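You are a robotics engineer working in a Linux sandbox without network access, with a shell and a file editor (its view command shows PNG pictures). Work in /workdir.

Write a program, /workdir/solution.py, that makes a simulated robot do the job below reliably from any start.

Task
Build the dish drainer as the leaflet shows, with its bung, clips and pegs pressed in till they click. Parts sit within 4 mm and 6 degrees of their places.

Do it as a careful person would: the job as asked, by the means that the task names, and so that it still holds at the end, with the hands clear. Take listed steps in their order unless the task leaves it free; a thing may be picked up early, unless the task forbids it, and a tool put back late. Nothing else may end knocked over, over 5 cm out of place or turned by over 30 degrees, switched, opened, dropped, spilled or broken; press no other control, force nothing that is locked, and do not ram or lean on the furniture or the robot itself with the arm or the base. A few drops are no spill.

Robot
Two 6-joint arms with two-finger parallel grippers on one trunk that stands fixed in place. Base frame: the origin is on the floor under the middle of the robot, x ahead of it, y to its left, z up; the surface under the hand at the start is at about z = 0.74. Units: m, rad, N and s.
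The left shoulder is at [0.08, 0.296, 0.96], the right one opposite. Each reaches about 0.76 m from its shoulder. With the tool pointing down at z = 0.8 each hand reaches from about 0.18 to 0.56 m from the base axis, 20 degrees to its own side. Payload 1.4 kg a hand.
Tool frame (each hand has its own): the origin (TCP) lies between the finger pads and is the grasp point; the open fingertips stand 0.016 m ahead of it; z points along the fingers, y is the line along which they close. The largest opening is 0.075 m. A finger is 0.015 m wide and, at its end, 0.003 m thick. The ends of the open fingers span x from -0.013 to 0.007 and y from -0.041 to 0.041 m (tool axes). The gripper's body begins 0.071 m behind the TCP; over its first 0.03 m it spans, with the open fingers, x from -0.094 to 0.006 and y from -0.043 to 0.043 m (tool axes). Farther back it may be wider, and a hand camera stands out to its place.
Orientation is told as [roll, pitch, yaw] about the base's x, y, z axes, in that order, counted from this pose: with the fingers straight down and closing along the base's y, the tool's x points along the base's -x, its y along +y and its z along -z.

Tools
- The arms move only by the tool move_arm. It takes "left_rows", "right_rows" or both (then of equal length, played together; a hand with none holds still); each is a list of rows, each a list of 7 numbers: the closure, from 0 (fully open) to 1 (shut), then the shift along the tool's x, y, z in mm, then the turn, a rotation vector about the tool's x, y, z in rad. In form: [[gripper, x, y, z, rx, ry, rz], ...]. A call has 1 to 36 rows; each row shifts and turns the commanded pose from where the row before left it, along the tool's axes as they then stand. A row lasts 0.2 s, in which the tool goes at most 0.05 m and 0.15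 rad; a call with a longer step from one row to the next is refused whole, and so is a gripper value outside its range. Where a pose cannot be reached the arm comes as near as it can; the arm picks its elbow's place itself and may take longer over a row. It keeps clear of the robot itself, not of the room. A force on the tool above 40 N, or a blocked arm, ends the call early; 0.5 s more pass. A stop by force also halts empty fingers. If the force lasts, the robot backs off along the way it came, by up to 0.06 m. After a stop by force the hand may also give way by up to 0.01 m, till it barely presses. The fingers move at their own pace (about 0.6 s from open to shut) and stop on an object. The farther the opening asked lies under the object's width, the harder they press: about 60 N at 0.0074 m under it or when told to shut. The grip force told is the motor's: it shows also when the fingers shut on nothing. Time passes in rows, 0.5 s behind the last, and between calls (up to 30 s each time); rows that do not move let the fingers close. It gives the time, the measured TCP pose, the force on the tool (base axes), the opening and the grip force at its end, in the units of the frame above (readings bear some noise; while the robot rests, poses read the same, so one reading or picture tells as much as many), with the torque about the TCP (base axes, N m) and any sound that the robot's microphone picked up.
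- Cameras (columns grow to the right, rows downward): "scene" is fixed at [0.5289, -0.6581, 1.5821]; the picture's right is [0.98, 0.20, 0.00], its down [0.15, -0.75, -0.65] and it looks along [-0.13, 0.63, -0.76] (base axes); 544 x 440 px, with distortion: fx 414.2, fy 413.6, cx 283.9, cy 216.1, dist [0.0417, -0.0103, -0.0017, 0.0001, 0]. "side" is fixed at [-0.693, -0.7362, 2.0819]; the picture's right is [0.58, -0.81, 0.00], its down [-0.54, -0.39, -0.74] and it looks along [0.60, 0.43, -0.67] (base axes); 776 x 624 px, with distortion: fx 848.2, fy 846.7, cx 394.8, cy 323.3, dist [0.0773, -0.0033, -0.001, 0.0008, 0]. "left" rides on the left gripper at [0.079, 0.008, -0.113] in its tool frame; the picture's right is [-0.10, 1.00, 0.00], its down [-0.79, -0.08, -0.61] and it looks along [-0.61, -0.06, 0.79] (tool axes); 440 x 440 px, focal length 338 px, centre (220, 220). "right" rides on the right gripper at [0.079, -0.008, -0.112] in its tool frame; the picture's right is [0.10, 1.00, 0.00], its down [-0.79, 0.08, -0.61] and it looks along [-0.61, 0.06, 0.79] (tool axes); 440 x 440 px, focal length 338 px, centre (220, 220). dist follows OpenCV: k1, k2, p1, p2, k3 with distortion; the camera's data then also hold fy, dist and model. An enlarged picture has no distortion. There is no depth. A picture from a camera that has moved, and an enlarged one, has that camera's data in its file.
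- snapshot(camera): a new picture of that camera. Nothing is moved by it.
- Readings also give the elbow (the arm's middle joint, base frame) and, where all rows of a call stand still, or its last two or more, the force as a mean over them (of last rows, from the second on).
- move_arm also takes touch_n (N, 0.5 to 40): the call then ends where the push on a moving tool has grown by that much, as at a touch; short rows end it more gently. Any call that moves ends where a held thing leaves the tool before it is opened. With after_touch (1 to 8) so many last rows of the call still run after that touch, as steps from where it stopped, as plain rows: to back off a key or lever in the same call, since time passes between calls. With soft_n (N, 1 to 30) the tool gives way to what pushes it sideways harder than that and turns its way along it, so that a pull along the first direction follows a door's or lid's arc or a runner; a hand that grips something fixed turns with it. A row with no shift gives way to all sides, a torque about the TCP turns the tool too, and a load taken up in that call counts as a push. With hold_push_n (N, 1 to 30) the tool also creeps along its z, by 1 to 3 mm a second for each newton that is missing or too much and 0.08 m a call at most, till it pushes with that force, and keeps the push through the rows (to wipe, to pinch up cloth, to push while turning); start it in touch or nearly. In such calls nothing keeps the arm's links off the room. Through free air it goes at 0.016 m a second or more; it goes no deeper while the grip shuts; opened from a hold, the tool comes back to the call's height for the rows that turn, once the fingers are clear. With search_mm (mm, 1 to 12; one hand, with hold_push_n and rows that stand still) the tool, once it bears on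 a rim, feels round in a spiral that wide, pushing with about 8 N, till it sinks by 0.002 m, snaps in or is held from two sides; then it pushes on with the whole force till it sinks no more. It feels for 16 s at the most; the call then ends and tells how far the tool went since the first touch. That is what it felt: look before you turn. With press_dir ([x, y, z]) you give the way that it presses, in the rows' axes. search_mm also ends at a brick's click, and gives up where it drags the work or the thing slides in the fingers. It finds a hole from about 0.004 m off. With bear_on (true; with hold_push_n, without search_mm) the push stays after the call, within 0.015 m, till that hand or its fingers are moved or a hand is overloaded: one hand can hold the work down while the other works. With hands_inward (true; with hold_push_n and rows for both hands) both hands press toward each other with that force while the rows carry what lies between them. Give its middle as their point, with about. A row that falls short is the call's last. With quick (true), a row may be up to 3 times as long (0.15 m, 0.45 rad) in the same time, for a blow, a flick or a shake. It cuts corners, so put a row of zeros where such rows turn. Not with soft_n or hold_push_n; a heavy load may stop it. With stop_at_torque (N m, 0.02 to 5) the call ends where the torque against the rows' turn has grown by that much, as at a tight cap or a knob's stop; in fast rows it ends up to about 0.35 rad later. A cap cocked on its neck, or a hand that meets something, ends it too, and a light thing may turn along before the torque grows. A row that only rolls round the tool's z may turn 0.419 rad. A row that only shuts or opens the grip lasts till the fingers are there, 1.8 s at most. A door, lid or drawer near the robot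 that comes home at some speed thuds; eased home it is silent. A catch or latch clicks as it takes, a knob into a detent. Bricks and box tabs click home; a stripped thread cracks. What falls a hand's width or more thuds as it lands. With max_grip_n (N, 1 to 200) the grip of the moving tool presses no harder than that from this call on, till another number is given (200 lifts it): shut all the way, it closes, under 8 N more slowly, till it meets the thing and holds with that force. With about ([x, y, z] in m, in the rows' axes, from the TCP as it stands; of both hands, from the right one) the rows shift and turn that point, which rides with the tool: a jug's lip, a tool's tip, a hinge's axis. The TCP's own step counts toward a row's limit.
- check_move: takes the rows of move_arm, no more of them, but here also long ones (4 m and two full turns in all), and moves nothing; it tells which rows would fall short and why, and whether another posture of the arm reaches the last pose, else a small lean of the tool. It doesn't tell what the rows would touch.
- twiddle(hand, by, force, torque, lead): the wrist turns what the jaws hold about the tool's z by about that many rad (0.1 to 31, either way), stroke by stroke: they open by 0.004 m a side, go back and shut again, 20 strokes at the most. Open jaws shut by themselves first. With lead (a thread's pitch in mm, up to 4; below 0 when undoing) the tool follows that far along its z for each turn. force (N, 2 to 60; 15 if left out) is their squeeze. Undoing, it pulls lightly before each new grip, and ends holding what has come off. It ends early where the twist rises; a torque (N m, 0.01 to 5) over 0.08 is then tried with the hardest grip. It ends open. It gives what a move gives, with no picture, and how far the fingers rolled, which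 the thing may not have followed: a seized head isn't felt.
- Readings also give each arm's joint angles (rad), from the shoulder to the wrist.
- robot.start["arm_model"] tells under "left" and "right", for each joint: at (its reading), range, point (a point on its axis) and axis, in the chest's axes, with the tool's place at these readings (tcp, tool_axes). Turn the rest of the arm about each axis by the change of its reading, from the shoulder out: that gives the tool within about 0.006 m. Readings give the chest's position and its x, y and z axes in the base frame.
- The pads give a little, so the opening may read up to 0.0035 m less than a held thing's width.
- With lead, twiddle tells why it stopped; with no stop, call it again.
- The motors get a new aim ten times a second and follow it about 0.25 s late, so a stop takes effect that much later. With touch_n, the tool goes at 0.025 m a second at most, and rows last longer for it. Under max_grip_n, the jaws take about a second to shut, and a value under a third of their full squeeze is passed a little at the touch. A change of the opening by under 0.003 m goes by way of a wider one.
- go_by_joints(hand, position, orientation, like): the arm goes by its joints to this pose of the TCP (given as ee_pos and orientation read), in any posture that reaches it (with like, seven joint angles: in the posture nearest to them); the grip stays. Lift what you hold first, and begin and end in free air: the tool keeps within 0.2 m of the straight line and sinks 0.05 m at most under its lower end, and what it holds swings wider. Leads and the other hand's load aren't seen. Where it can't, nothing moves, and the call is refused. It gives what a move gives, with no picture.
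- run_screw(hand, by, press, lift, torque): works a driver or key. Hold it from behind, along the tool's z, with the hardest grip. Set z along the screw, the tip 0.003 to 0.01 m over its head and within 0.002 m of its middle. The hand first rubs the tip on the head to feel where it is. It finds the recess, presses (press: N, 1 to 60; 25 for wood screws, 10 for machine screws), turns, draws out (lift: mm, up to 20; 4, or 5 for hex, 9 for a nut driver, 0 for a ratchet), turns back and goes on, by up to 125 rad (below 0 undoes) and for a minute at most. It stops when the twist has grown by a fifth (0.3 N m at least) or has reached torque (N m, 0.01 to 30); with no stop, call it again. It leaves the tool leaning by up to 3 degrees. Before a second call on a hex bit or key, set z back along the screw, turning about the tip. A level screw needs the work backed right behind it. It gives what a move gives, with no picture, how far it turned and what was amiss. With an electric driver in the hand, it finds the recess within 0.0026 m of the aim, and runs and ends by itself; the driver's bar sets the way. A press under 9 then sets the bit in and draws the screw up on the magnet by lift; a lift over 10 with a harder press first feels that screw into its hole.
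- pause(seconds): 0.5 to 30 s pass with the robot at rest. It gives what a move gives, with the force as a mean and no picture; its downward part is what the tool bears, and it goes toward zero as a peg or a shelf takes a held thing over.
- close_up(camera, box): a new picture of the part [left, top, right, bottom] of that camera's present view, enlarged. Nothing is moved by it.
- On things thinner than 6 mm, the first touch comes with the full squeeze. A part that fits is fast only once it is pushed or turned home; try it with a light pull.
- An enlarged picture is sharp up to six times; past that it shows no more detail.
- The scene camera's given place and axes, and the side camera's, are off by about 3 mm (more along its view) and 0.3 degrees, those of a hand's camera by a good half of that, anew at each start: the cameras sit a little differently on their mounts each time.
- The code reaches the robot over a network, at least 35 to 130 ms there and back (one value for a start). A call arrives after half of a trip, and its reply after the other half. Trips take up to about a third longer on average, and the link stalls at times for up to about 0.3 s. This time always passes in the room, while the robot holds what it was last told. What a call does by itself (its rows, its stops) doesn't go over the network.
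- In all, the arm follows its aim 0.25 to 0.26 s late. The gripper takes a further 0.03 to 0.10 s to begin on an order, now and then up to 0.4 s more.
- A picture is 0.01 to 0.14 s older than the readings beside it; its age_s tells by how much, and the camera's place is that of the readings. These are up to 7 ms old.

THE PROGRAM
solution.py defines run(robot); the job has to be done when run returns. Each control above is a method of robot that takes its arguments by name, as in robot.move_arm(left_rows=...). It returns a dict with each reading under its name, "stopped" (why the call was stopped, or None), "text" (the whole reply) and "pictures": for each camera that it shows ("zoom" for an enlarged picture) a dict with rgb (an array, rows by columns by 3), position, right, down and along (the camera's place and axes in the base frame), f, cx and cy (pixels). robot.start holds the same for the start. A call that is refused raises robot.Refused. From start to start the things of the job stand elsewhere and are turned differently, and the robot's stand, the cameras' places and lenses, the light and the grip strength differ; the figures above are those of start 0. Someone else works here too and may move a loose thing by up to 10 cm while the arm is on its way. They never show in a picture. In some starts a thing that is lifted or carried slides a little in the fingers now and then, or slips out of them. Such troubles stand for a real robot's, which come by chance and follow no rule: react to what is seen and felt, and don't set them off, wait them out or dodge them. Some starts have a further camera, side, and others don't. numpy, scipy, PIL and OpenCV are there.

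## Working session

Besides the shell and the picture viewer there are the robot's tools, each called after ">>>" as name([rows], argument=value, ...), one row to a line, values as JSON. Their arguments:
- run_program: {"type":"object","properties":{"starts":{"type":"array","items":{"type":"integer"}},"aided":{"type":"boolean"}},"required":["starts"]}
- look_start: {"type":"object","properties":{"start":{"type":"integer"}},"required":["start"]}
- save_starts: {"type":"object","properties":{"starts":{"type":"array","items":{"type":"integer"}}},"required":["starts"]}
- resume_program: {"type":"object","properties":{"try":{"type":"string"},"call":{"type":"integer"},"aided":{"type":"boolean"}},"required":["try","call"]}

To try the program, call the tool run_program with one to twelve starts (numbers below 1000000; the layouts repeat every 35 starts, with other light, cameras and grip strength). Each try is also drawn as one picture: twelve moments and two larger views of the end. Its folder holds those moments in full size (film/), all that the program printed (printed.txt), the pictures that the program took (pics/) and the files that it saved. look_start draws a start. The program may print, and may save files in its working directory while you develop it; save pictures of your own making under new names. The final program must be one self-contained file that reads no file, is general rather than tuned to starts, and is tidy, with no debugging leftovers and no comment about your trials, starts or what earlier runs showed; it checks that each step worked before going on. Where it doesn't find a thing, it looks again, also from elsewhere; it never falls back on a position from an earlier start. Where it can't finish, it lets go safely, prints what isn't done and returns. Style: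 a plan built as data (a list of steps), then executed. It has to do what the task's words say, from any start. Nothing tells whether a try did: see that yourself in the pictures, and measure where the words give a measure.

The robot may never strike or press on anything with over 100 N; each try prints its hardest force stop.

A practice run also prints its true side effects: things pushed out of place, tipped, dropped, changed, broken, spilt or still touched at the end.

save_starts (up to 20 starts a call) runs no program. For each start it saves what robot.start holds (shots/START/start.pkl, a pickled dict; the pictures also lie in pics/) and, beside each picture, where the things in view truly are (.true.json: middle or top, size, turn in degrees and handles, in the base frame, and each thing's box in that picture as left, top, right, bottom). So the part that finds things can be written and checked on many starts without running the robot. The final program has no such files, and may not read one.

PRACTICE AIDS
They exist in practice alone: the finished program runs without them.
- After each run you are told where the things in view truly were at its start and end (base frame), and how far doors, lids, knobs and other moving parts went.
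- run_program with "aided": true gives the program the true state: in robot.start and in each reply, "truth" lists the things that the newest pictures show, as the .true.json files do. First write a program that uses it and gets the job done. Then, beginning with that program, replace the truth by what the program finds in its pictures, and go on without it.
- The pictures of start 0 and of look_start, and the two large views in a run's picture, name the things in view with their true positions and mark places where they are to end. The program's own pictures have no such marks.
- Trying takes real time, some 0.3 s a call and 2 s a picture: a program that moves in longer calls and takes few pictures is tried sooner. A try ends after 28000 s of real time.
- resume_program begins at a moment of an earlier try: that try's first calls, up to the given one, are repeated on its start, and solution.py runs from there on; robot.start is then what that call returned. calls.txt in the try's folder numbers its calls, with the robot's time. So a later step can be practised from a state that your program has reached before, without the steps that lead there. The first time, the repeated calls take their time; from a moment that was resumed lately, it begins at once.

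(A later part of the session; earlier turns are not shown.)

```bash
cd /workdir; ls; ls runs | tail -30; df -h . | tail -1; wc -l src/*.py; cat src/g_cell.py
```

```text
dev
pics
runs
shots
solution.py
src
start0
042_start75
042_start92
042_start99
043_start60
044_start65
045_start38
046_start76
046_start77
046_start78
046_start79
046_start80
046_start81
046_start82
046_start83
046_start85
046_start86
046_start87
046_start88
047_start101
047_start102
047_start108
047_start82
047_start87
047_start89
047_start91
047_start93
047_start94
047_start96
047_start97
047_start98
/dev/vda        252G   57G   25G  70% /
   201 src/a_math.py
   104 src/b_geom.py
    96 src/c_parts.py
   134 src/c_qkinds.py
   255 src/d_vision.py
    98 src/d_wfind.py
   156 src/e_belief.py
   212 src/f_arm.py
   314 src/g_cell.py
   119 src/h_space.py
   232 src/i_survey.py
    92 src/j_grasp.py
    52 src/k_plan.py
   170 src/k_rmoves.py
   320 src/l_hands.py
    89 src/l_mcheck.py
   152 src/m_job.py
  2796 total

# ---------------------------------------------------------------- the workplace as seen so far

class Thing(Frame):
    def __init__(self, belief, kind):
        super().__init__(belief)
        self.kind, self.shape = kind, kind.shape
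        self.known = self.touched = self.pinned = self.fitted = False

    def looseness(self, shift_mm, turn_deg):
        """The covariance for a shift and a turn about its middle: along the pads that hold it, or a fixture's along the table."""
        pivot, covariance = pose(self.shape.middle), spread(shift_mm, turn_deg)
        if isinstance(self.parent, Hand):
            pivot, covariance = inverse(self.local) @ PAD, covariance * ([1, 0.002] * 3 if self.pinned else [1, 0.05, 1, 1, 1, 1])
        elif not self.kind.grips:
            covariance = covariance * [1, 1, 0, 0, 0, 0.2]
        free = np.diag(1 - np.r_[0, 0, 0, np.zeros(3) if self.kind.axis is None else self.kind.axis]) @ carry_twist(pivot)
        return free @ covariance @ free.T

    @property
    def corners(self):
        return apply(self.place, self.shape.frame)

    @property
    def middle(self):
        return apply(self.place, self.shape.middle[None])[0]


class Cell:
    """The robot, its cameras and the things before it."""

    SURE_FIT, SURE_MERIT, GOOD_ENDS, ENOUGH_EDGE = 0.6, 1.6, 0.28, 80
    ALIKE = {"steel": ("black", "plastic"), "black": ("steel",), "wood": ("brown",)}

    def __init__(self, robot):
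        self.robot = robot = Link(robot)
        self.belief, self.random = Belief(), np.random.default_rng(0)
        self.table = Frame(self.belief, None, level(0, 0, TABLE_Z), spread(np.array([0, 0, 1]), 0))
        self.arms = [Arm(robot, name, self.belief) for name in HANDS]
        self.cameras = [Camera(robot, name, self.belief) for name in ("scene", "side") if name in robot.start["pictures"]]
        self.stock = {name: [Thing(self.belief, kind) for _ in range(kind.count)] for name, kind in KINDS.items()}
        self.beam, self.tray, self.holder, self.cradle = (self.stock[name][0] for name in ("beam", "tray", "holder", "cradle"))
        self.beam.loosen(spread(0.5, 0.03))
        self.beam.known = True
        self.attempt, self.mishaps = None, []  # an arm and its tool's pose: the latest hold, and those that went wrong
        self.facing = 0.0  # how well the pictures have shown which way round the tray lies
        self.faults, self.extent = [], self.table_extent()
        self.room = [(POSTS, np.eye(4)), (WALL, level(0, self.extent[1, 1]))]

    def table_extent(self):
        """The table's corners, near right and far left. A wall with a window sill runs along its left edge."""
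        middle, half, step = np.array([0.55, 0.05]), np.array([0.5, 0.8]), 5 * MM
        green = sum(Search(c.lens, colour_maps(c.lens)["table"], middle, half, TABLE_Z, step).flat > 0.6 for c in self.cameras) > 0
        ends = [np.flatnonzero(green.sum(axis) > 20) for axis in (0, 1)]
        if min(map(len, ends)) < 80:
            return np.array([middle - 0.8 * half, middle + 0.7 * half])
        return middle - half + np.array([cells[[0, -1]] for cells in ends]).T * step

    @property
    def things(self):
        return [thing for group in self.stock.values() for thing in group if thing.known]

    def sway(self, lean_deg):
        """The rack has been touched: it may have shifted, its sides rocked in their slots, and its rods slid."""
        self.tray.loosen(self.tray.looseness(0.2, 0.15))
        for thing in self.things:
            if thing.fitted and thing.kind.name == "side":
                thing.loosen(spread(np.array([0.1, 0.2, 0]), np.array([lean_deg, 0, 0])))
            elif thing.fitted and thing.kind.name == "rod":
                thing.loosen(spread(np.array([0.1, lean_deg, 0]), 0))

    def pack(self, fixture):
        """Count the parts in a fixture as pieces of it, till they have been seen one by one."""
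        parts = [thing for group in self.stock.values() for thing in group if thing.parent is fixture]
        pieces = [Solid(apply(part.local, solid.corners) / MM, solid.material) for part in parts for solid in part.shape.solids]
        fixture.shape = Shape(fixture.kind.shape.solids + pieces, 5)
        for part in parts:
            part.known = False

    def over_tray(self, place):
        return self.tray.known and (abs((inverse(self.tray.place) @ place)[:2, 3]) < TRAY.high[:2]).all()

    def other(self, arm):
        return self.arms[arm is self.arms[0]]

    def robot_scene(self, camera):
        return self.room[:1] + [piece for arm in self.arms for i, piece in enumerate(arm.body(arm.hand.q, arm.gap))
                                if arm.camera is not camera or i < 3]

    def backdrop(self, camera, without):
        """All that is known but one thing, in a camera's axes."""
        scene = [(t.shape, t.place) for t in self.things if t is not without] + [(TABLE, self.table.place)]
        back = inverse(camera.place)
        return [(shape, back @ place) for shape, place in scene + self.robot_scene(camera)]

    def fit(self, camera, view, thing, covariance=None, tries=1):
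        """The best fit of a thing's edges in a picture, near where it is expected."""
        relative, doubt = self.belief.doubt(thing, camera)
        covariance = doubt if covariance is None else covariance
        view.place, others = camera.place, self.backdrop(camera, thing)
        best = Fit(view, [(thing.shape, relative)] + others, covariance)
        for _ in range(tries - 1):
            if best.score > self.SURE_FIT and best.ends > self.GOOD_ENDS:
                break
            start = nudged(relative, self.random.multivariate_normal(np.zeros(6), covariance))
            best = max(best, Fit(view, [(thing.shape, start)] + others, covariance / 2), key=lambda fit: fit.score + fit.ends / 3)
        return best

    def measure(self, camera, view, thing, tries=1, good=None):
        """Learn from a picture where a thing is. Gives whether it was seen there."""
        fit, good = self.fit(camera, view, thing, tries=tries), good or thing.kind.good_fit
        movable = not thing.fitted if thing.kind.grips else camera in self.cameras
        if fit.count and thing.known and movable and (fit.score < good + 0.1 or fit.surprise > 4):
            relative, doubt = self.belief.doubt(thing, camera)
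            slack = doubt + thing.looseness(4, 4)
            wide = self.fit(camera, view, thing, slack, 3)
            better = wide.score > max(fit.score + 0.14, good + 0.08) or (fit.surprise > 4 and wide.score > self.SURE_FIT)
            if better and wide.count >= self.ENOUGH_EDGE:
                off = np.linalg.solve(slack @ wide.information + np.eye(6), slack @ wide.information @ difference(relative, wide.place))
                thing.loosen(thing.looseness(1.5 + np.linalg.norm(off[:3]) / MM / 2, 1 + np.linalg.norm(off[3:]) / DEG / 2))
                fit = wide
        seen = fit.score > good and fit.surprise < 5
        if seen:
            trust = np.clip((fit.score - thing.kind.good_fit + 0.07) / 0.3, 0, 1) ** 2
            self.belief.learn(thing, camera, fit.place, fit.information * trust, fit.gradient * trust)
            self.keep_up(thing)
            if thing is self.tray and self.facing < 0.5:
                self.face_tray(camera, view, fit.place)
        return seen

    def face_tray(self, camera, view, relative):
        """The tray's rim and slots look the same both ways round: keep to the way that the pictures bear out better."""
        others, both = self.backdrop(camera, self.tray), turns(Z, 180)
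        ahead, back = (Fit(view, [(TRAY, relative @ turn)] + others, spread(0.5, 0.1)).score for turn in both)
        self.facing += ahead - back
        say('facing %.2f'%self.facing)  #D
        if self.facing < 0:
            self.tray.rename(both[1])
            self.facing = -self.facing

    def keep_up(self, thing):
        """Nothing that lies on the table reaches down into it."""
        for _ in range(2 * (thing.parent is self.table)):
            lowest = thing.shape.corners[apply(thing.local, thing.shape.corners)[:, 2].argmin()]
            depth, up = -apply(thing.local, lowest[None])[0, 2], thing.local[2, :3]
            slope = np.r_[up, np.cross(lowest, up)]
            if depth > MM:
                self.belief.learn(thing, self.table, shifted(thing.local, Z * depth), np.outer(slope, slope) / (0.5 * MM) ** 2)

    def look(self, camera, things, points=None, tries=1, good=None):
        """Take a picture of some points, or of the last thing, and measure each thing in it. Gives those seen."""
        points = things[-1].corners if points is None else points
        doubt = np.sqrt(np.trace(self.belief.doubt(things[-1], camera)[1][:3, :3]))
        view = camera.shoot(np.vstack([points + step * (2 * doubt + 5 * MM) for step in (X, Y, -X, -Y)]))
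        return [thing for thing in things if view and self.measure(camera, view, thing, tries, good)]

    def refind(self, camera, thing, shift_mm, turn_deg, margin=0.08):
        """Seek a thing that may have slid and turned by about this much."""
        slack = thing.looseness(shift_mm, turn_deg)
        view = camera.shoot(np.vstack([thing.corners + step * 2 * shift_mm * MM for step in (X, Y, Z, -X, -Y, -Z)]))
        fit = view and self.fit(camera, view, thing, self.belief.doubt(thing, camera)[1] + slack, 14)
        if not fit or fit.score < thing.kind.good_fit + margin or fit.count < self.ENOUGH_EDGE:
            return False
        thing.loosen(slack * 4)
        self.belief.learn(thing, camera, fit.place, fit.information, fit.gradient)
        self.keep_up(thing)
        return True

    def measure_fingers(self, arm):
        """Learn where the hand's camera sits from where the fingers show in its picture."""
        shape = Shape([Solid(solid.corners / MM + Y * side * arm.gap / MM / 2, "robot")
                       for side in (-1, 1) for solid in FINGERS[side].solids[:2]])
        view = arm.camera.shoot(apply(arm.hand.place, shape.frame))
        relative, covariance = self.belief.doubt(arm.hand, arm.camera)
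        fit = Fit(view, [(shape, relative)] + self.backdrop(arm.camera, None), covariance)
        if fit.score > 0.55:
            self.belief.learn(arm.hand, arm.camera, fit.place, fit.information, fit.gradient)

    # ---- finding things anew

    def suits(self, camera, view, colour):
        """For each pixel, from 1 where it has a colour to -1 where not; 0 where something known explains it."""
        alike = self.ALIKE.get(colour, ()) + (colour,)
        back = inverse(camera.place)

        def uncovered(scene, counts=None):
            scene = [(shape, back @ place) for shape, place in scene if apply(back @ place, shape.frame)[:, 2].max() > 0]
            return 1.0 - cv2.dilate(silhouette(scene, view.project, view.size, counts), np.ones((5, 5)))

        if not view.colours:
            bare = uncovered([(t.shape, t.place) for t in self.things] + self.robot_scene(camera)) * view.shows(self.extent, TABLE_Z)
            view.colours = colour_maps(view, bare.astype(np.float32))
        suits = np.maximum(2 * view.colours[colour] - 1, -uncovered([(t.shape, t.place) for t in self.things if t.kind.grips]))
        if colour == "brown":  # anything but a floor may look brown on its shady side
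            suits = np.minimum(suits, uncovered([(t.shape, t.place) for t in self.things], lambda solid: solid.high[2] > BOARD * MM))
        explained = [(t.shape, t.place) for t in self.things if t.kind.colour in alike] + self.robot_scene(camera)
        return (suits * uncovered(explained) * (view.image.sum(2) > 0)).astype(np.float32)

    def guesses(self, camera, view, kind, zone, fallen=False):
        """Where in a zone of the table a picture seems to show a kind of thing, likeliest first."""
        shape, floor, found = self.missing(kind)[0].shape, self.table.place[2, 3], []
        sizes = np.sort(shape.high - shape.low)
        step, pitch = np.clip(sizes[1] / 12, 1.5 * MM, 5 * MM), max(0.06, sizes[1] * 0.7)
        view.place, suits = camera.place, self.suits(camera, view, kind.colour)
        for rest in kind.rests if fallen else kind.rests[:1]:
            period = 360 if rest[2, 2] < 0.99 else 180 if kind.axis is Y else 360 / len(kind.twins)
            yaws = np.arange(0, period, np.clip(sizes[1] / sizes[2] * 60, 4, 8)) * DEG
            search = Search(view, suits, zone.mean(0), np.ptp(zone, axis=0) / 2, floor + apply(rest, shape.middle[None])[0, 2], step)
            spots = search.spots(pitch, sizes[1] * min(sizes[2], pitch) * 0.3)
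            found += search.best(shape, [level(x, y, floor, yaw) @ rest for x, y in spots for yaw in yaws], pitch * 0.6, 4 * step)
        kept = []
        for score, place in sorted(found, key=lambda guess: -guess[0]):
            on_table = ((place[:2, 3] > self.extent[0] - 0.01) & (place[:2, 3] < self.extent[1] + 0.01)).all()
            if score > 0.3 and on_table and all(distance(place, other) > 0.03 or angle(place @ kind.twins, other).min() > 0.4 for _, other in kept):
                kept.append((score, place))
        return sorted(kept, key=lambda guess: 0.2 * self.over_tray(guess[1]) - guess[0])

    def likeness(self, camera, view, thing, relative):
        """How well the colours inside and round a silhouette bear out a thing at this pose, up to 1."""
        kind, scene = thing.kind, [(thing.shape, relative)]

        def mean(colour, mask):
            return (self.suits(camera, view, colour) * mask).sum() / max(mask.sum(), 1)

        inside = silhouette(scene, view.project, view.size)
        around = cv2.dilate(inside, np.ones((2 * int(6 * MM * view.f / relative[2, 3]) + 3,) * 2)) - inside
        colours = {solid.material for solid in kind.shape.solids} - {"hole"}
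        within = min(mean(colour, silhouette(scene, view.project, view.size, lambda solid: solid.material == colour))
                     for colour in colours)
        return 0.6 * within - 0.4 * mean(kind.colour, around)

    def merit(self, camera, view, thing, fit):
        """How well a picture bears out a fit: about 1.6 for the true thing, and 0 if its edges alone rule it out."""
        sound = fit.score > thing.kind.good_fit and fit.ends > self.GOOD_ENDS and fit.count >= self.ENOUGH_EDGE
        merit = fit.score + fit.ends + self.likeness(camera, view, thing, fit.place) / 2 if sound else 0.0
        return merit if fit.count > 2 * self.ENOUGH_EDGE or merit > 1.3 else 0.0  # a glimpse has to be a good one

    def rival_merit(self, camera, view, thing, fit):
        """How well the same blot in a picture does for the other kind of clip, or for a fallen one lying another way up."""
        other = self.stock["long clip" if thing.kind.name == "handle clip" else "handle clip"][0]
        rivals = [(other, at_mm(x, 0, 0)) for x in (-16, 0, 16)]
        if thing.place[2, 2] < 0.7:
            rivals += [(thing, at_mm(0, 0, 13) @ roll @ at_mm(0, 0, -13)) for roll in turns(X, 90)[1:]]
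        others = self.backdrop(camera, thing)
        fits = [(rival, Fit(view, [(rival.shape, fit.place @ change)] + others, spread(np.array([5, 2, 1]), 2))) for rival, change in rivals]
        return max(self.merit(camera, view, *pair) for pair in sorted(fits, key=lambda pair: pair[1].score + pair[1].ends / 3)[-2:])

    def bed(self, shape, place, rise):
        """How high over the table a guess lies on known things, if it is moved by `rise` for each metre."""
        def depths(height):
            spots = apply(shifted(place, rise * height), shape.skin[::5])
            return np.min([t.shape.distance(apply(inverse(t.place), spots), 0.02) for t in self.things], 0)

        if depths(0).min() > 4 * MM:
            return 0.0
        return next((height for height in np.arange(7, 30, 3) * MM if (depths(height) < -MM).mean() < 0.06), 7 * MM)

    def trial(self, camera, thing, place):
        """Check a guess in an enlarged picture. Gives its merit, the fit, and the pose on the table and doubt that it began from."""
        rise = camera.place[:3, 3] - apply(place, thing.shape.middle[None])[0]
        rise /= rise[2]
        height = self.bed(thing.shape, place, rise) if thing.kind.grips else 0.0
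        lean = 0.2 if place[2, 2] > 0.99 and not height else max(1.5, 0.5 + height / MM / 2, 7 * (thing.kind.name == "peg"))
        lifted = np.r_[rise * (5 * MM + height / 3 if height else 0.3 * MM), 0, 0, 0]
        upright = carry_twist(pose(thing.shape.middle, place[:3, :3].T))

        def doubt(shift_mm, turn_deg):
            return upright @ (spread(np.array([shift_mm, shift_mm, 0.1]), np.array([lean, lean, turn_deg])) + np.outer(lifted, lifted)) @ upright.T

        start = inverse(self.table.place) @ shifted(place, rise * height), doubt(40, 20)
        thing.reset(self.table, *start)
        view = camera.shoot(np.vstack([thing.corners + step * 0.015 for step in (X, Y, -X, -Y)]))
        askew = np.sqrt(np.diag(self.belief.doubt(self.table, camera)[1])[3:].mean()) / DEG
        fit = view and self.fit(camera, view, thing, doubt(7, 5) + spread(2.3 + 3 * askew, 0.2 + askew), tries=5 + int(3 * askew))
        merit = self.merit(camera, view, thing, fit) if fit else 0.0
        say('     trial',tag(thing),'merit %.2f'%merit,(apply(place,thing.shape.middle[None])[0]*1e3).round(),'up',place[2,:3].round(1),'h %.0f'%(height*1e3))  #D
        if merit > thing.kind.good_merit and thing.kind.straddles and self.rival_merit(camera, view, thing, fit) > merit:
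            merit = 0.0
        return merit, fit, start

    def confirm(self, camera, thing, places):
        """Take on the best of some guesses about one blot, if it holds."""
        before, trials = (thing.parent, thing.local, thing.looseness(5, 3)), []
        for place in places:
            trials.append(self.trial(camera, thing, place))
            if trials[-1][0] > self.SURE_MERIT:
                break
        merit, fit, start = max(trials, key=lambda trial: trial[0])
        if merit > thing.kind.good_merit:
            thing.reset(self.table, *start)
            self.belief.learn(thing, camera, fit.place, fit.information, fit.gradient)
            self.keep_up(thing)
            thing.known = True
        else:
            thing.reset(*before)
        say('     confirm',tag(thing),thing.known,'merit %.2f'%merit)  #D

    def missing(self, kind):
        return [thing for thing in self.stock[kind.name] if not thing.known]

    def find(self, camera, kinds, zone, fallen):
        """Look for the missing things of some kinds in one picture of a zone."""
        corners = np.array([(x, y, self.table.place[2, 3] + z) for x in zone[:, 0] for y in zone[:, 1] for z in (0, 0.08)])
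        view = camera.shoot(corners) if any(map(self.missing, kinds)) else None
        for kind in kinds if view else ():
            places = [place for _, place in self.guesses(camera, view, kind, zone, fallen)] if self.missing(kind) else []
            for _ in range(len(self.missing(kind)) + 3):
                if not (places and self.missing(kind)):
                    break
                middles = apply(np.array(places), kind.shape.middle[None])[:, 0, :2]
                rivals = np.flatnonzero(np.linalg.norm(middles - middles[0], axis=1) < 0.025)[:8 if fallen and kind.falls else 1]
                if not any(t.known and distance(t.place, places[0]) < 0.012 for t in self.stock[kind.name]):
                    self.confirm(camera, self.missing(kind)[0], [places[i] for i in rivals])
                places = [place for i, place in enumerate(places) if i not in rivals]
```

```bash
cd /workdir; cat src/d_wfind.py; cat src/i_survey.py; cat dev/t_fall.py; cat dev/devrun.py
```

```text
# ---------------------------------------------------------------- looking for things by colour and silhouette

def ground(view, logs, bare):
    """The table's colour round each pixel, glare and shade included: a median over the pixels that should show it."""
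    cells = np.maximum(view.size * (view.place[2, 3] - TABLE_Z) / max(-view.place[2, 2], 0.5) / view.f / (7 * MM), 9).astype(int)
    small, share = (cv2.resize(image, tuple(cells), interpolation=cv2.INTER_AREA) for image in (logs, bare))
    small[share < 0.8] = np.inf
    windows = sliding_window_view(np.pad(small, ((5, 5), (5, 5), (0, 0)), constant_values=np.inf), (11, 11), (0, 1))
    ranked = np.sort(windows.reshape(*small.shape, -1), -1)
    middle = np.take_along_axis(ranked, np.isfinite(ranked).sum(-1, keepdims=True) // 2, -1)[..., 0]
    return cv2.resize(np.where(np.isfinite(middle), middle, np.median(logs)), tuple(view.size))


def colour_maps(view, bare=None):
    """For each material, how well each pixel suits it (0 to 1), judged against the table's colour."""
    logs = np.log(cv2.GaussianBlur(view.image, (0, 0), 0.9) + 8)

    def features(colour):
        red, green, blue = np.moveaxis(colour, -1, 0)
        return green - (red + blue) / 2, red - blue, (red + green + blue) / 3

    def above(value, limit, width):
        return (0.5 + 0.5 * np.tanh((value - limit) / width)).astype(np.float32)

    tint, warmth, light = features(logs)
    greenish = (tint > 0.07) & (abs(warmth - 0.1) < 0.22) & (light > 3.8)
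    table = np.median(logs[greenish], 0) if greenish.mean() > 0.02 else np.median(light) + np.array([0.01, 0.07, -0.08])
    bleached = 0.55 * np.maximum(light - 5, 0)  # the warmth that bright light takes from wood
    tint, warmth, light = features(logs - table)
    blue = above(-warmth, 0.4, 0.12)
    green = above(tint - 0.16 * np.maximum(warmth - 0.05, 0), -0.06, 0.025) * (1 - blue)
    green *= above(light, -1.0, 0.15)
    black = above(-light, 0.15, 0.15) * above(-warmth, -0.25, 0.08) * (1 - blue) * (1 - green)
    wood = above(warmth + bleached, 0.2, 0.07) * (1 - green)
    grey = (1 - green) * (1 - blue) * above(-warmth, -0.3, 0.08)
    maps = {"table": green, "blue": blue, "black": black, "wood": wood, "steel": grey,
            "brown": (1 - green) * above(warmth, 0.14, 0.05) * above(-light - 1.45 * warmth, -0.42, 0.13),
            "plastic": grey * above(light, -0.7, 0.2)}
    if bare is not None:  # shadows are greener than the table round them, and thin things less green, even if they shine
        tint, _, light = features(logs - ground(view, logs, bare))
        thin = above(np.maximum(-0.15 * light, 0.05 * light) - tint, 0.04, 0.02) * (1 - blue)
        maps.update({name: np.where(bare > 0, thin * above(-warmth, -0.5, 0.08), maps[name]) for name in ("steel", "black")})
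        maps["brown"] = np.where(bare > 0, np.maximum(thin * above(warmth, 0.15, 0.07), maps["brown"]), maps["brown"])
    return maps


def silhouette(scene, to_pixels, size, counts=None):
    """The pixels that a scene of (shape, pose) covers, or those of its pieces that count; `to_pixels` projects points."""
    mask = np.zeros(size[::-1], np.uint8)
    for shape, place in scene:
        for solid in filter(counts, shape.solids):
            spots = to_pixels(apply(place, solid.corners))
            hull = cv2.convexHull(np.rint(np.clip(spots - 0.5, -2e4, 2e4) * 8).astype(np.int32))
            cv2.fillConvexPoly(mask, hull, 1, shift=3)
    return mask


class Search:
    """A picture laid flat on a level plane, in which a shape's silhouette is sought."""

    def __init__(self, view, suits, middle, half, height, step):
        """`suits` runs from -1 (not its colour) through 0 (hidden) to 1."""
        self.eye, self.height, self.step = view.place[:3, 3], height, step
        self.corner, self.size = np.array(middle[:2]) - half, np.rint(2 * np.ones(2) * half / step).astype(int)
        cells = np.stack(np.meshgrid(*map(np.arange, self.size)), -1) + 0.5
        points = np.dstack([self.corner + cells * step, np.full(self.size[::-1], height)])
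        spots = (view.project(apply(inverse(view.place), points)) - 0.5).astype(np.float32)
        self.flat = cv2.remap(suits, spots[..., 0], spots[..., 1], cv2.INTER_LINEAR, borderValue=0)

    def _to_cells(self, points):
        share = (self.eye[2] - self.height) / np.maximum(self.eye[2] - points[:, 2:], 0.02)
        return (self.eye[:2] + (points[:, :2] - self.eye[:2]) * share - self.corner) / self.step

    def best(self, shape, places, reach, rim):
        """Slide each pose by up to `reach` each way; gives the best (score, pose) of each, a perfect score being 1."""
        slide, ring = int(reach / self.step) + 1, max(2, round(rim / self.step))
        found = []
        for place in places:
            spots = self._to_cells(apply(place, shape.corners))
            low = np.floor(spots.min(0)).astype(int) - ring - 1
            size = np.ceil(spots.max(0)).astype(int) + ring + 1 - low
            if size.max() > 400:
                continue
            patch = cv2.getRectSubPix(self.flat, tuple((size + 2 * slide).tolist()), tuple(low + (size - 1) / 2))
            inside = silhouette([(shape, place)], lambda points: self._to_cells(points) - low, size)
            around = cv2.dilate(inside, np.ones((2 * ring + 1,) * 2)) - inside
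            pattern = (0.6 * inside / inside.sum() - 0.4 * around / around.sum()).astype(np.float32)
            _, score, _, at = cv2.minMaxLoc(cv2.matchTemplate(patch, pattern, cv2.TM_CCORR))
            found.append((score, shifted(place, np.r_[(np.array(at) - slide) * self.step, 0])))
        return found

    def spots(self, pitch, least_area):
        """Middles of the squares that hold enough of the colour."""
        cells = max(1, round(pitch / self.step))
        area = cv2.boxFilter((self.flat > 0.2).astype(np.float32), -1, (cells * 3 // 2,) * 2, normalize=False)
        rows, columns = np.nonzero(area[cells // 2::cells, cells // 2::cells] * self.step ** 2 > least_area)
        return self.corner + (np.c_[columns, rows] * cells + cells // 2) * self.step

# ---------------------------------------------------------------- getting to know the workplace

def travel(cell, arm, goal):
    if not arm.follow(Space(cell, arm).route(goal, arm.gap, arm.load)):
        raise Trouble("the %s arm was stopped on its way" % arm.name)


TABLE_TOP = np.array([(x, y, TABLE_Z) for x in np.arange(0.18, 0.72, 0.04) for y in np.arange(-0.52, 0.6, 0.04)])


def hidden(cell, arm, q, spots):
    """Which spots an arm in this posture hides from the scene camera."""
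    lens = cell.cameras[0].lens
    back = inverse(lens.place)
    return lens.cast([(shape, back @ place) for shape, place in arm.body(q, arm.OPEN)], lens.project(apply(back, spots)))[0] >= 0


def park(cell, arm, work=(), spots=TABLE_TOP):
    """Fold an arm back to where it hides the fewest spots, away from the poses that the other hand is to work in."""
    other = cell.other(arm)
    bodies = [piece for tool in work for piece in other.body(other.hand.joints_for(tool)[0], other.OPEN)]
    inward = np.arange(-20 if arm.name == "left" else -95, 81, 25) * DEG  # the left arm has the wall beside it
    postures = np.array([[arm.side * swivel, -0.55, 1.95, 1.35, np.pi / 2, 0] for swivel in inward])
    free = Space(cell, arm, also=bodies).clearance(postures, arm.OPEN, 0.03)
    costs = [hidden(cell, arm, q, spots).sum() + 4 * abs(q[0]) + 1e5 * (0.03 - clear) - 5 * np.allclose(q, arm.goal)
             + sum(500 * max(0, 0.36 - np.linalg.norm((arm.hand.pose_at(q) - tool)[:2, 3])) for tool in work)
             for q, clear in zip(postures, free)]
    goal = postures[np.argmin(costs)]
    if abs(goal - arm.goal).max() > 0.01:
        travel(cell, arm, goal)


def viewpoint(cell, arm, target, unlike=(), lowest=0.9, farthest=0.36):
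    """A posture from which the hand's camera sees a point past the fingers, as unlike some others as may be."""
    count, mount = 600, arm.camera.local
    turn = Rotation.from_euler("zyx", cell.random.uniform(-1, 1, (count, 3)) * [2, 0.7, 0.7]).as_matrix() @ FINGERS_DOWN
    sight = mount[:3, 3] + (mount[:3, :3] @ unit(Z - 0.3 * Y)) * cell.random.uniform(farthest - 0.12, farthest, (count, 1))
    places = pose(target - (turn @ sight[..., None])[..., 0], turn)
    postures, room = arm.hand.joints_for(places)
    postures = postures[(room > 0.12) & (places[:, 2, 3] > lowest) & (places[:, 0, 3] > 0.28 - 0.1 * (target[0] < 0.35))]
    novelty = np.minimum.reduce([np.linalg.norm(postures - q, axis=1) for q in unlike] + [np.full(len(postures), 1.3)])
    space = Space(cell, arm)
    for q in postures[np.argsort(0.25 * np.linalg.norm(postures - arm.goal, axis=1) - novelty)][:60]:
        if space.clearance(q[None], arm.gap, 0.05, arm.load)[0] > 0.045:
            return q
    return None


def calibrate(cell, arm):
    """Look at the tray and its neighbours from several postures, to learn where the hand truly is."""
    used, successes = [], 0
    near = min((cell.holder, cell.cradle), key=lambda thing: np.linalg.norm(thing.middle - arm.kinematics.base))
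    while successes < 5:
        if len(used) > 18:
            raise Trouble("the %s hand's camera does not make out the tray" % arm.name)
        thing = near if successes == 3 and len(used) < 6 and near.known else cell.tray
        q = viewpoint(cell, arm, thing.middle + Y * arm.side * 0.05 * (thing is cell.tray), used, 0.93 if successes < 2 else 0.87)
        good = max(0.6 - 0.012 * (len(used) - successes), 0.48) if thing is cell.tray else 0.44
        used.append(arm.goal if q is None else q)
        if q is None:
            continue
        travel(cell, arm, q)
        if not cell.look(arm.camera, [thing], tries=8, good=good):
            arm.hand.forget(0.4)
            successes = min(successes, 2)
            if not cell.look(arm.camera, [thing], tries=14, good=good):
                continue
        successes += 1
        if successes in (1, 4):
            cell.measure_fingers(arm)
            arm.set_gap(0.03)
    park(cell, arm)


def stocked(cell):
    """Where the holder and the cradle keep their parts: kind, fixture and pose on it."""
    return [*(("side", cell.holder, at_mm(0, y, BOARD)) for y in HOLDER_SLOTS),
            *(("peg", cell.holder, at_mm(x, HOLDER_PEG_Y, BOARD + 3)) for x in HOLDER_PEGS),
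            ("divider", cell.holder, at_mm(*HOLDER_DIVIDER, BOARD)),
            *(("rod", cell.cradle, at_mm(x, 0, CRADLE_ROD_Z)) for x in range(-120, 121, 40))]


def check_stock(cell, camera, kinds):
    """See which of the fixtures' places hold a missing part of some kinds."""
    for fixture in (cell.holder, cell.cradle):
        places = [(KINDS[name], local) for name, owner, local in stocked(cell)
                  if owner is fixture and KINDS[name] in kinds and cell.missing(KINDS[name])]
        view = camera.shoot(np.vstack([fixture.corners + Z * rise for rise in (0, 0.08)])) if fixture.known and places else None
        if not view or not cell.measure(camera, view, fixture):
            continue
        fixture.shape = fixture.kind.shape
        for kind, local in places:
            if cell.missing(kind) and not any(t.known and distance(t.place, fixture.place @ local) < 0.025 for t in cell.stock[kind.name]):
                thing = cell.missing(kind)[0]
                thing.reset(fixture, local, spread(np.array([0.8, 6 if kind.name == "rod" else 0.8, 0.5]), np.array([1, 1, 0.5])))
                thing.known = cell.measure(camera, view, thing)


def zones(cell, middle, size):
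    return np.clip(middle[:2] + np.array([[-1], [1]]) * size / 2, cell.extent[0] - 0.04, cell.extent[1] + 0.04)


def views_past_arms(cell):
    """The fixed cameras; and the scene camera again, with the arms parked elsewhere, while they have hidden anything."""
    yield from cell.cameras
    unseen = TABLE_TOP
    for _ in range(2):
        unseen = unseen[np.any([hidden(cell, arm, arm.goal, unseen) for arm in cell.arms], 0)]
        if len(unseen) < 5:
            return
        for arm in cell.arms:
            park(cell, arm, spots=unseen)
        yield cell.cameras[0]


def in_sight(cell, camera, place, robot, spots):
    """Which spots a camera at this pose sees past the robot and the things."""
    back, lens = inverse(place), camera.lens
    own = apply(back, spots)
    pixels = lens.project(own)
    depth = lens.cast([(shape, back @ at) for shape, at in robot + [(t.shape, t.place) for t in cell.things]], pixels)[1]
    return lens.holds(pixels, 20) & (depth > own[:, 2]) & (own[:, 2] < (9 if camera in cell.cameras else 0.55))


def sweep(cell, kinds, areas, fallen):
    """Look over some zones from close by with the hands' cameras, each time where they have been seen least."""
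    spots = TABLE_TOP + Z * 0.015
    wanted = np.any([((spots[:, :2] > low) & (spots[:, :2] < high)).all(1) for low, high in areas], 0) * 1.0
    for camera in cell.cameras:
        wanted[in_sight(cell, camera, camera.place, cell.robot_scene(camera), spots)] *= 0.6
    for _ in range(10):
        options = []
        for target in cell.random.choice(spots, 14, p=wanted / wanted.sum()) if any(map(cell.missing, kinds)) and wanted.any() else ():
            arm = min(cell.arms, key=lambda a: np.linalg.norm(target - a.kinematics.base))
            q = viewpoint(cell, arm, target, farthest=0.44)
            if q is not None:
                body = arm.body(q, arm.gap)[:3]
                shown = in_sight(cell, arm.camera, body[2][1] @ arm.camera.local, body, spots)
                options.append((wanted @ shown, arm, q, shown))
        gain, arm, q, shown = max(options, key=lambda option: option[0], default=[0] * 4)
        say('sweep gain %.1f of %.1f'%(gain,wanted.sum()))  #D
        if gain < 2:
            return
        wanted[shown] *= 0.25
        with suppress(Trouble):
            park(cell, cell.other(arm))
            travel(cell, arm, q)
            check_stock(cell, arm.camera, kinds)
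            cell.find(arm.camera, kinds, np.array([spots[shown].min(0) - 0.05, spots[shown].max(0) + 0.05])[:, :2], fallen)


def search_all(cell, names, spots, size, fallen=False):
    """Look for what is missing with the fixed cameras, then with those of the hands."""
    kinds, areas = [KINDS[name] for name in names], [zones(cell, spot, size) for spot in spots]
    for camera in views_past_arms(cell):
        check_stock(cell, camera, kinds)
        for area in areas:
            cell.find(camera, kinds, area, fallen)
        if not any(map(cell.missing, kinds)):
            return
    sweep(cell, kinds, areas, fallen)


def whole_table(cell):
    return [cell.tray.middle + (x, y, 0) for x, y in ((-0.12, 0), (0, -0.36), (-0.02, 0.36))], np.array([0.66, 0.52])


def find_fixtures(cell, spots, size):
    """Look for the tray, the leaflet and the stands, and see which parts the stands hold."""
    search_all(cell, ("tray", "leaflet", "holder", "cradle"), spots, size)
    for arm in cell.arms:
        park(cell, arm)
    for camera in cell.cameras:
        if cell.tray.known:
            cell.look(camera, [cell.tray])
        check_stock(cell, camera, KINDS.values())
    for fixture in (cell.holder, cell.cradle):
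        fixture.shape = fixture.kind.shape if fixture.known else fixture.shape


def follow_fixtures(cell):
    """Make sure that the tray and the stands are where they were, or find them anew. Gives those that have moved."""
    before = {fixture: fixture.place for fixture in (cell.tray, cell.holder, cell.cradle) if fixture.known}
    for fixture, place in before.items():
        fixture.known = any([cell.look(camera, [fixture]) for camera in cell.cameras])
        if not fixture.known and fixture is not cell.tray:
            cell.pack(fixture)
    gone = [place[:3, 3] for fixture, place in before.items() if not fixture.known]
    if gone:
        find_fixtures(cell, gone, np.array([0.7, 0.8]))
        cell.tray.known = True  # if it is only hidden from the fixed cameras, those of the hands will see it
        if angle(before[cell.tray], cell.tray.place) > 90 * DEG:
            cell.tray.rename(turns(Z, 180)[1])
    return [fixture for fixture, place in before.items() if distance(place, fixture.place) > 4 * MM]


def survey(cell):
    """Find the tray and the parts, and learn how the cameras and arms truly stand."""
    for name, fixture, local in stocked(cell):
        if fixture is cell.holder:
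            next(thing for thing in cell.stock[name] if thing.parent is None).reset(fixture, local, spread(0, 0))
    cell.pack(cell.holder)
    for arm in cell.arms:
        park(cell, arm)
    cell.look(cell.cameras[0], [cell.beam], tries=3, good=0.58)
    find_fixtures(cell, [np.array([0.5, 0.05, TABLE_Z])], np.array([0.8, 1.4]))
    if not cell.tray.known:
        raise Trouble("the tray is nowhere to be seen")
    for arm in cell.arms:
        calibrate(cell, arm)
    if not (cell.holder.known and cell.cradle.known):
        find_fixtures(cell, *whole_table(cell))
    search_all(cell, ("side", "peg", "divider", "pot", "bung", "handle clip", "long clip", "rod"), *whole_table(cell))
    say('missing',[tag(t) for g in cell.stock.values() for t in g if not t.known]); checkpoint(cell,'survey')  #D


def recheck(cell, part):
    """Measure anew where the loose parts of a kind lie; those that don't show count as missing."""
    for thing in cell.stock[part]:
        if thing.known and not thing.fitted:
            thing.known = any([cell.refind(camera, thing, 6, 5) for camera in cell.cameras])


def take_stock(cell, part):
    """Find anew what has been lost from sight."""
    follow_fixtures(cell)
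    for thing in cell.missing(KINDS[part]):
        if thing.parent is not None:
            search_all(cell, [part], [np.r_[thing.middle[:2], TABLE_Z]], np.array([0.42, 0.42]), thing.touched)
    search_all(cell, [part], *whole_table(cell), fallen=True)
    say('missing',[tag(t) for g in cell.stock.values() for t in g if not t.known])  #D
"""t_fall.py RUN call part picnames: guesses on saved pictures"""
from devrun import *
import json
STATE['log']=sys.stdout
cell=restore(sys.argv[1],int(sys.argv[2])); kind=KINDS[sys.argv[3]]; d='/workdir/runs/'+sys.argv[1]+'/pics/'
for a in cell.arms:
    if a.held: a.held.hand_to(cell.table); a.held.known=False; t=a.held; a.held=None
zone=zones(cell,t.middle,np.array([.42,.42])); rows=[]
for n in sys.argv[4:]:
    f=glob.glob(d+n+'*.png')[0]; j=json.load(open(f[:-4]+'.json')); j['rgb']=np.array(Image.open(f).convert('RGB')); v=View.of(j)
    cam=min(cell.cameras,key=lambda c:distance(c.place,v.place)); v.place=cam.place
    gs=cell.guesses(cam,v,kind,zone,True); s=cell.suits(cam,v,kind.colour); im=v.image.astype('uint8').copy()
    for i,(sc,p) in enumerate(gs[:4]):
        m=silhouette([(kind.shape,inverse(cam.place)@p)],v.project,v.size); cv2.drawContours(im,cv2.findContours(m,0,1)[0],-1,[(255,0,0),(0,0,255),(255,255,0),(0,255,255)][i],1); print(n,'%.2f'%sc,(p[:3,3]*1e3).round(),p[2,:3].round(1))
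    rows.append(np.vstack([cv2.resize(x,(544,440)) for x in (im,np.repeat(((s+1)*127).astype('uint8')[...,None],3,2))]))
Image.fromarray(np.hstack(rows)).save('/tmp/fall_%s.png'%sys.argv[1])
import lib
from lib import *
from models import draw
import traceback,io
from PIL import Image
G=lib.__dict__
STATE=dict(n=0,calls=0,truth={},fits=[],verb=True)
def tag(thing): return thing.kind.name.replace(' ','_')+str(STATE['cell'].stock[thing.kind.name].index(thing))
def say(*a): print('[%d]'%STATE['calls'],*a,file=STATE['log'],flush=True)
G['say']=say; G['tag']=tag; G['print']=say
def tw(d): return '%s %s'%((d[:3]*1e3).round(1),(d[3:]/DEG).round(1))
G['tw']=tw
class Spy:
    def __init__(s,robot): s._r=robot; s.start=robot.start; s.Refused=robot.Refused
    def __getattr__(s,name):
        f=getattr(s._r,name)
        def call(**k):
            r=f(**k); STATE['calls']+=1
            if STATE['calls']>STATE.get('cap',1500): raise RuntimeError('cap')
            if r.get('truth'): STATE['truth']=r['truth']
            if name=='move_arm':
                odd=[l for l in r['text'].split('\n') if l and not l.startswith(('left_','right_','chest','clock','stops so far')) and 'joints allow' not in l]
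                if odd: say('   >>',[o.replace('the force on the tool changed by as much as was asked; the commanded pose now lies on the row\'s line, as far along as the tool got','touch') for o in odd])
            return r
        return call
_fit=Cell.fit
def fit(self,camera,view,thing,*a,**k):
    rel,cov=self.belief.doubt(thing,camera); f=_fit(self,camera,view,thing,*a,**k); STATE['n']+=1; n=STATE['n']
    d=difference(rel,f.place)
    say('  fit',n,camera.name,tag(thing),'%.2f'%f.score,f.count,'sur %.1f'%f.surprise,'e%.2f'%f.ends,tw(d))
    oth=[(s.__dict__.setdefault('label',None),p) for s,p in self.backdrop(camera,thing)]
    if not hasattr(view,'id'):
        view.id='%s/v/%04d.jpg'%(os.getcwd(),n); view.id='v/%04d.png'%n; Image.fromarray(np.clip(view.image,0,255).astype('uint8')).save(view.id,compress_level=1); view.id=n
    STATE['fits'].append(dict(n=n,call=STATE['calls'],view=view.id,f=view.f,centre=view.centre,cam=camera.name,camplace=camera.place,kind=thing.kind.name,tag=tag(thing),rel=rel,cov=cov,place=f.place,score=f.score,others=oth,held=isinstance(thing.parent,Hand),fitted=thing.fitted))
    return f
Cell.fit=fit
_like=Cell.likeness
def like(self,*a):
    r=_like(self,*a); say('     likeness %.2f'%r); return r
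Cell.likeness=like
for _k,_v in list(G.items()):
    if isinstance(_v,Shape): _v.label=_k
for _s in (-1,1): FINGERS[_s].label=_s
class P(pickle.Pickler):
    def persistent_id(s,o):
        if isinstance(o,Spy): return ('robot',0)
        if isinstance(o,Kind): return ('kind',o.name)
        if isinstance(o,Shape) and getattr(o,'label',None) is not None: return ('shape',o.label)
class U(pickle.Unpickler):
    def persistent_load(s,i):
        return STATE.get('robot') if i[0]=='robot' else KINDS[i[1]] if i[0]=='kind' else FINGERS[i[1]] if i[1] in (-1,1) else G.get(i[1],POSTS)
def checkpoint(cell,note=''):
    P(open('ck%04d.pkl'%STATE['calls'],'wb')).dump((cell,STATE['n'])); say('CHECKPOINT',note)
G['checkpoint']=checkpoint
def restore(run,call):
    d='/workdir/runs/'+run if os.path.isdir('/workdir/runs/'+run) else sorted(glob.glob('/workdir/runs/%s*'%run))[-1]
    cell,STATE['n']=U(open(d+'/ck%04d.pkl'%call,'rb')).load(); STATE['calls']=call; STATE['cell']=cell
    for g in cell.stock.values():
        for t in g: t.shape=t.kind.shape; t.__dict__.setdefault('pinned',True); t.__dict__.setdefault('touched',True)
    for a in cell.arms: a.__dict__.setdefault('adrift',False); a.__dict__.setdefault('dropped',False)
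    if not hasattr(cell,'robot'):
        cell.robot=Link(STATE['robot']) if STATE.get('robot') else None
        for o in cell.arms+cell.cameras+[a.camera for a in cell.arms]: o.robot=cell.robot
        for t in cell.stock['peg']:
            if t.parent is cell.holder: t.reset(cell.holder,at_mm(min(HOLDER_PEGS,key=lambda x:abs(x*MM-t.local[0,3])),-70,11),spread(.5,.5))
    if 'beam' not in cell.stock:
        cell.beam=Thing(cell.belief,KINDS['beam']); cell.beam.loosen(spread(.5,.03)); cell.beam.known=True; cell.stock['beam']=[cell.beam]; cell.mishaps=[]; cell.attempt=None; cell.room[0]=(POSTS,np.eye(4))
        if STATE.get('robot'): cell.look(cell.cameras[0],[cell.beam])
        elif 'start' in run:
            v=View.of(pickle.load(open('/workdir/shots/%s/start.pkl'%run.split('start')[1],'rb'))['pictures']['scene']); cam=cell.cameras[0]
            f=_fit(cell,cam,v,cell.beam,spread(np.array([7,3,.5]),.1)); cell.belief.learn(cell.beam,cam,f.place,f.information,f.gradient)
    for a,b in zip(getattr(cell,'plan',()),leaflet()): a.seat=b.seat; a.__dict__.setdefault('stand',None)
    cell.__dict__.setdefault('faults',[]); cell.__dict__.setdefault('facing',1.)
    for s in getattr(cell,'plan',()): s.__dict__.setdefault('sunk',None)
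    if cell.robot is not None and not hasattr(cell.robot,'catches'): cell.robot.catches=sum(bool(s.clicks and s.thing) for s in getattr(cell,'plan',())); cell.robot.popped_at=None
    return cell
def report(cell):
    for t in cell.things:
        say(tag(t),(t.middle*1e3).round(1),'yaw %.1f'%(heading(t.place)/DEG),'tilt %.1f'%(np.arccos(min(1,t.place[2,2]))/DEG))
    say('missing',[tag(t) for g in cell.stock.values() for t in g if not t.known])
def plan(cell):
    if not hasattr(cell,'plan'): cell.plan=leaflet()
    return cell.plan
def wrap(body=None,resume=None):
    if body is None: return lambda b: wrap(b,resume)
    def run(robot):
        os.makedirs('v',exist_ok=True); STATE['log']=open('log.txt','w'); t0=time.time()
        STATE['robot']=Spy(robot)
        cell=STATE['cell']=restore(*resume) if resume else Cell(STATE['robot'])
        try: body(cell)
        except Exception: traceback.print_exc(-2,file=STATE['log']); print(traceback.format_exc().split('\n')[-2])
        pickle.dump(STATE['fits'],open('fits.pkl','wb'))
        pickle.dump(dict(things=[(t.kind.name,t.place) for t in cell.things],room=[p for s,p in cell.room],
            hands=[(a.hand.errors,a.hand.foot.local) for a in cell.arms]),open('cell.pkl','wb'))
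        checkpoint(cell,'end')
        say('real time %.0f cpu %.0f'%(time.time()-t0,time.process_time()))
    return run
def truths(*names,zmin=0):
    T=STATE['truth']; T=T.get('things',[]) if isinstance(T,dict) else T
    return ' '.join('%s%s/%s'%(t['name'].split()[-1][0],np.round(np.array(t['centre'])*1e3).astype(int).tolist(),t['tilt']) for t in T if any(n in t['name'] for n in names) and t['centre'][2]>zmin).replace(', ',',')
def job(cell,fresh=True):
    PL=plan(cell)
    try:
        if fresh: survey(cell)
        build(cell,PL)
    except Trouble as e: say('GAVE UP',e); checkpoint(cell,'gave up')
    withdraw(cell)
    say('UNDONE',[s.part for s in PL if not s.thing],cell.faults)
```

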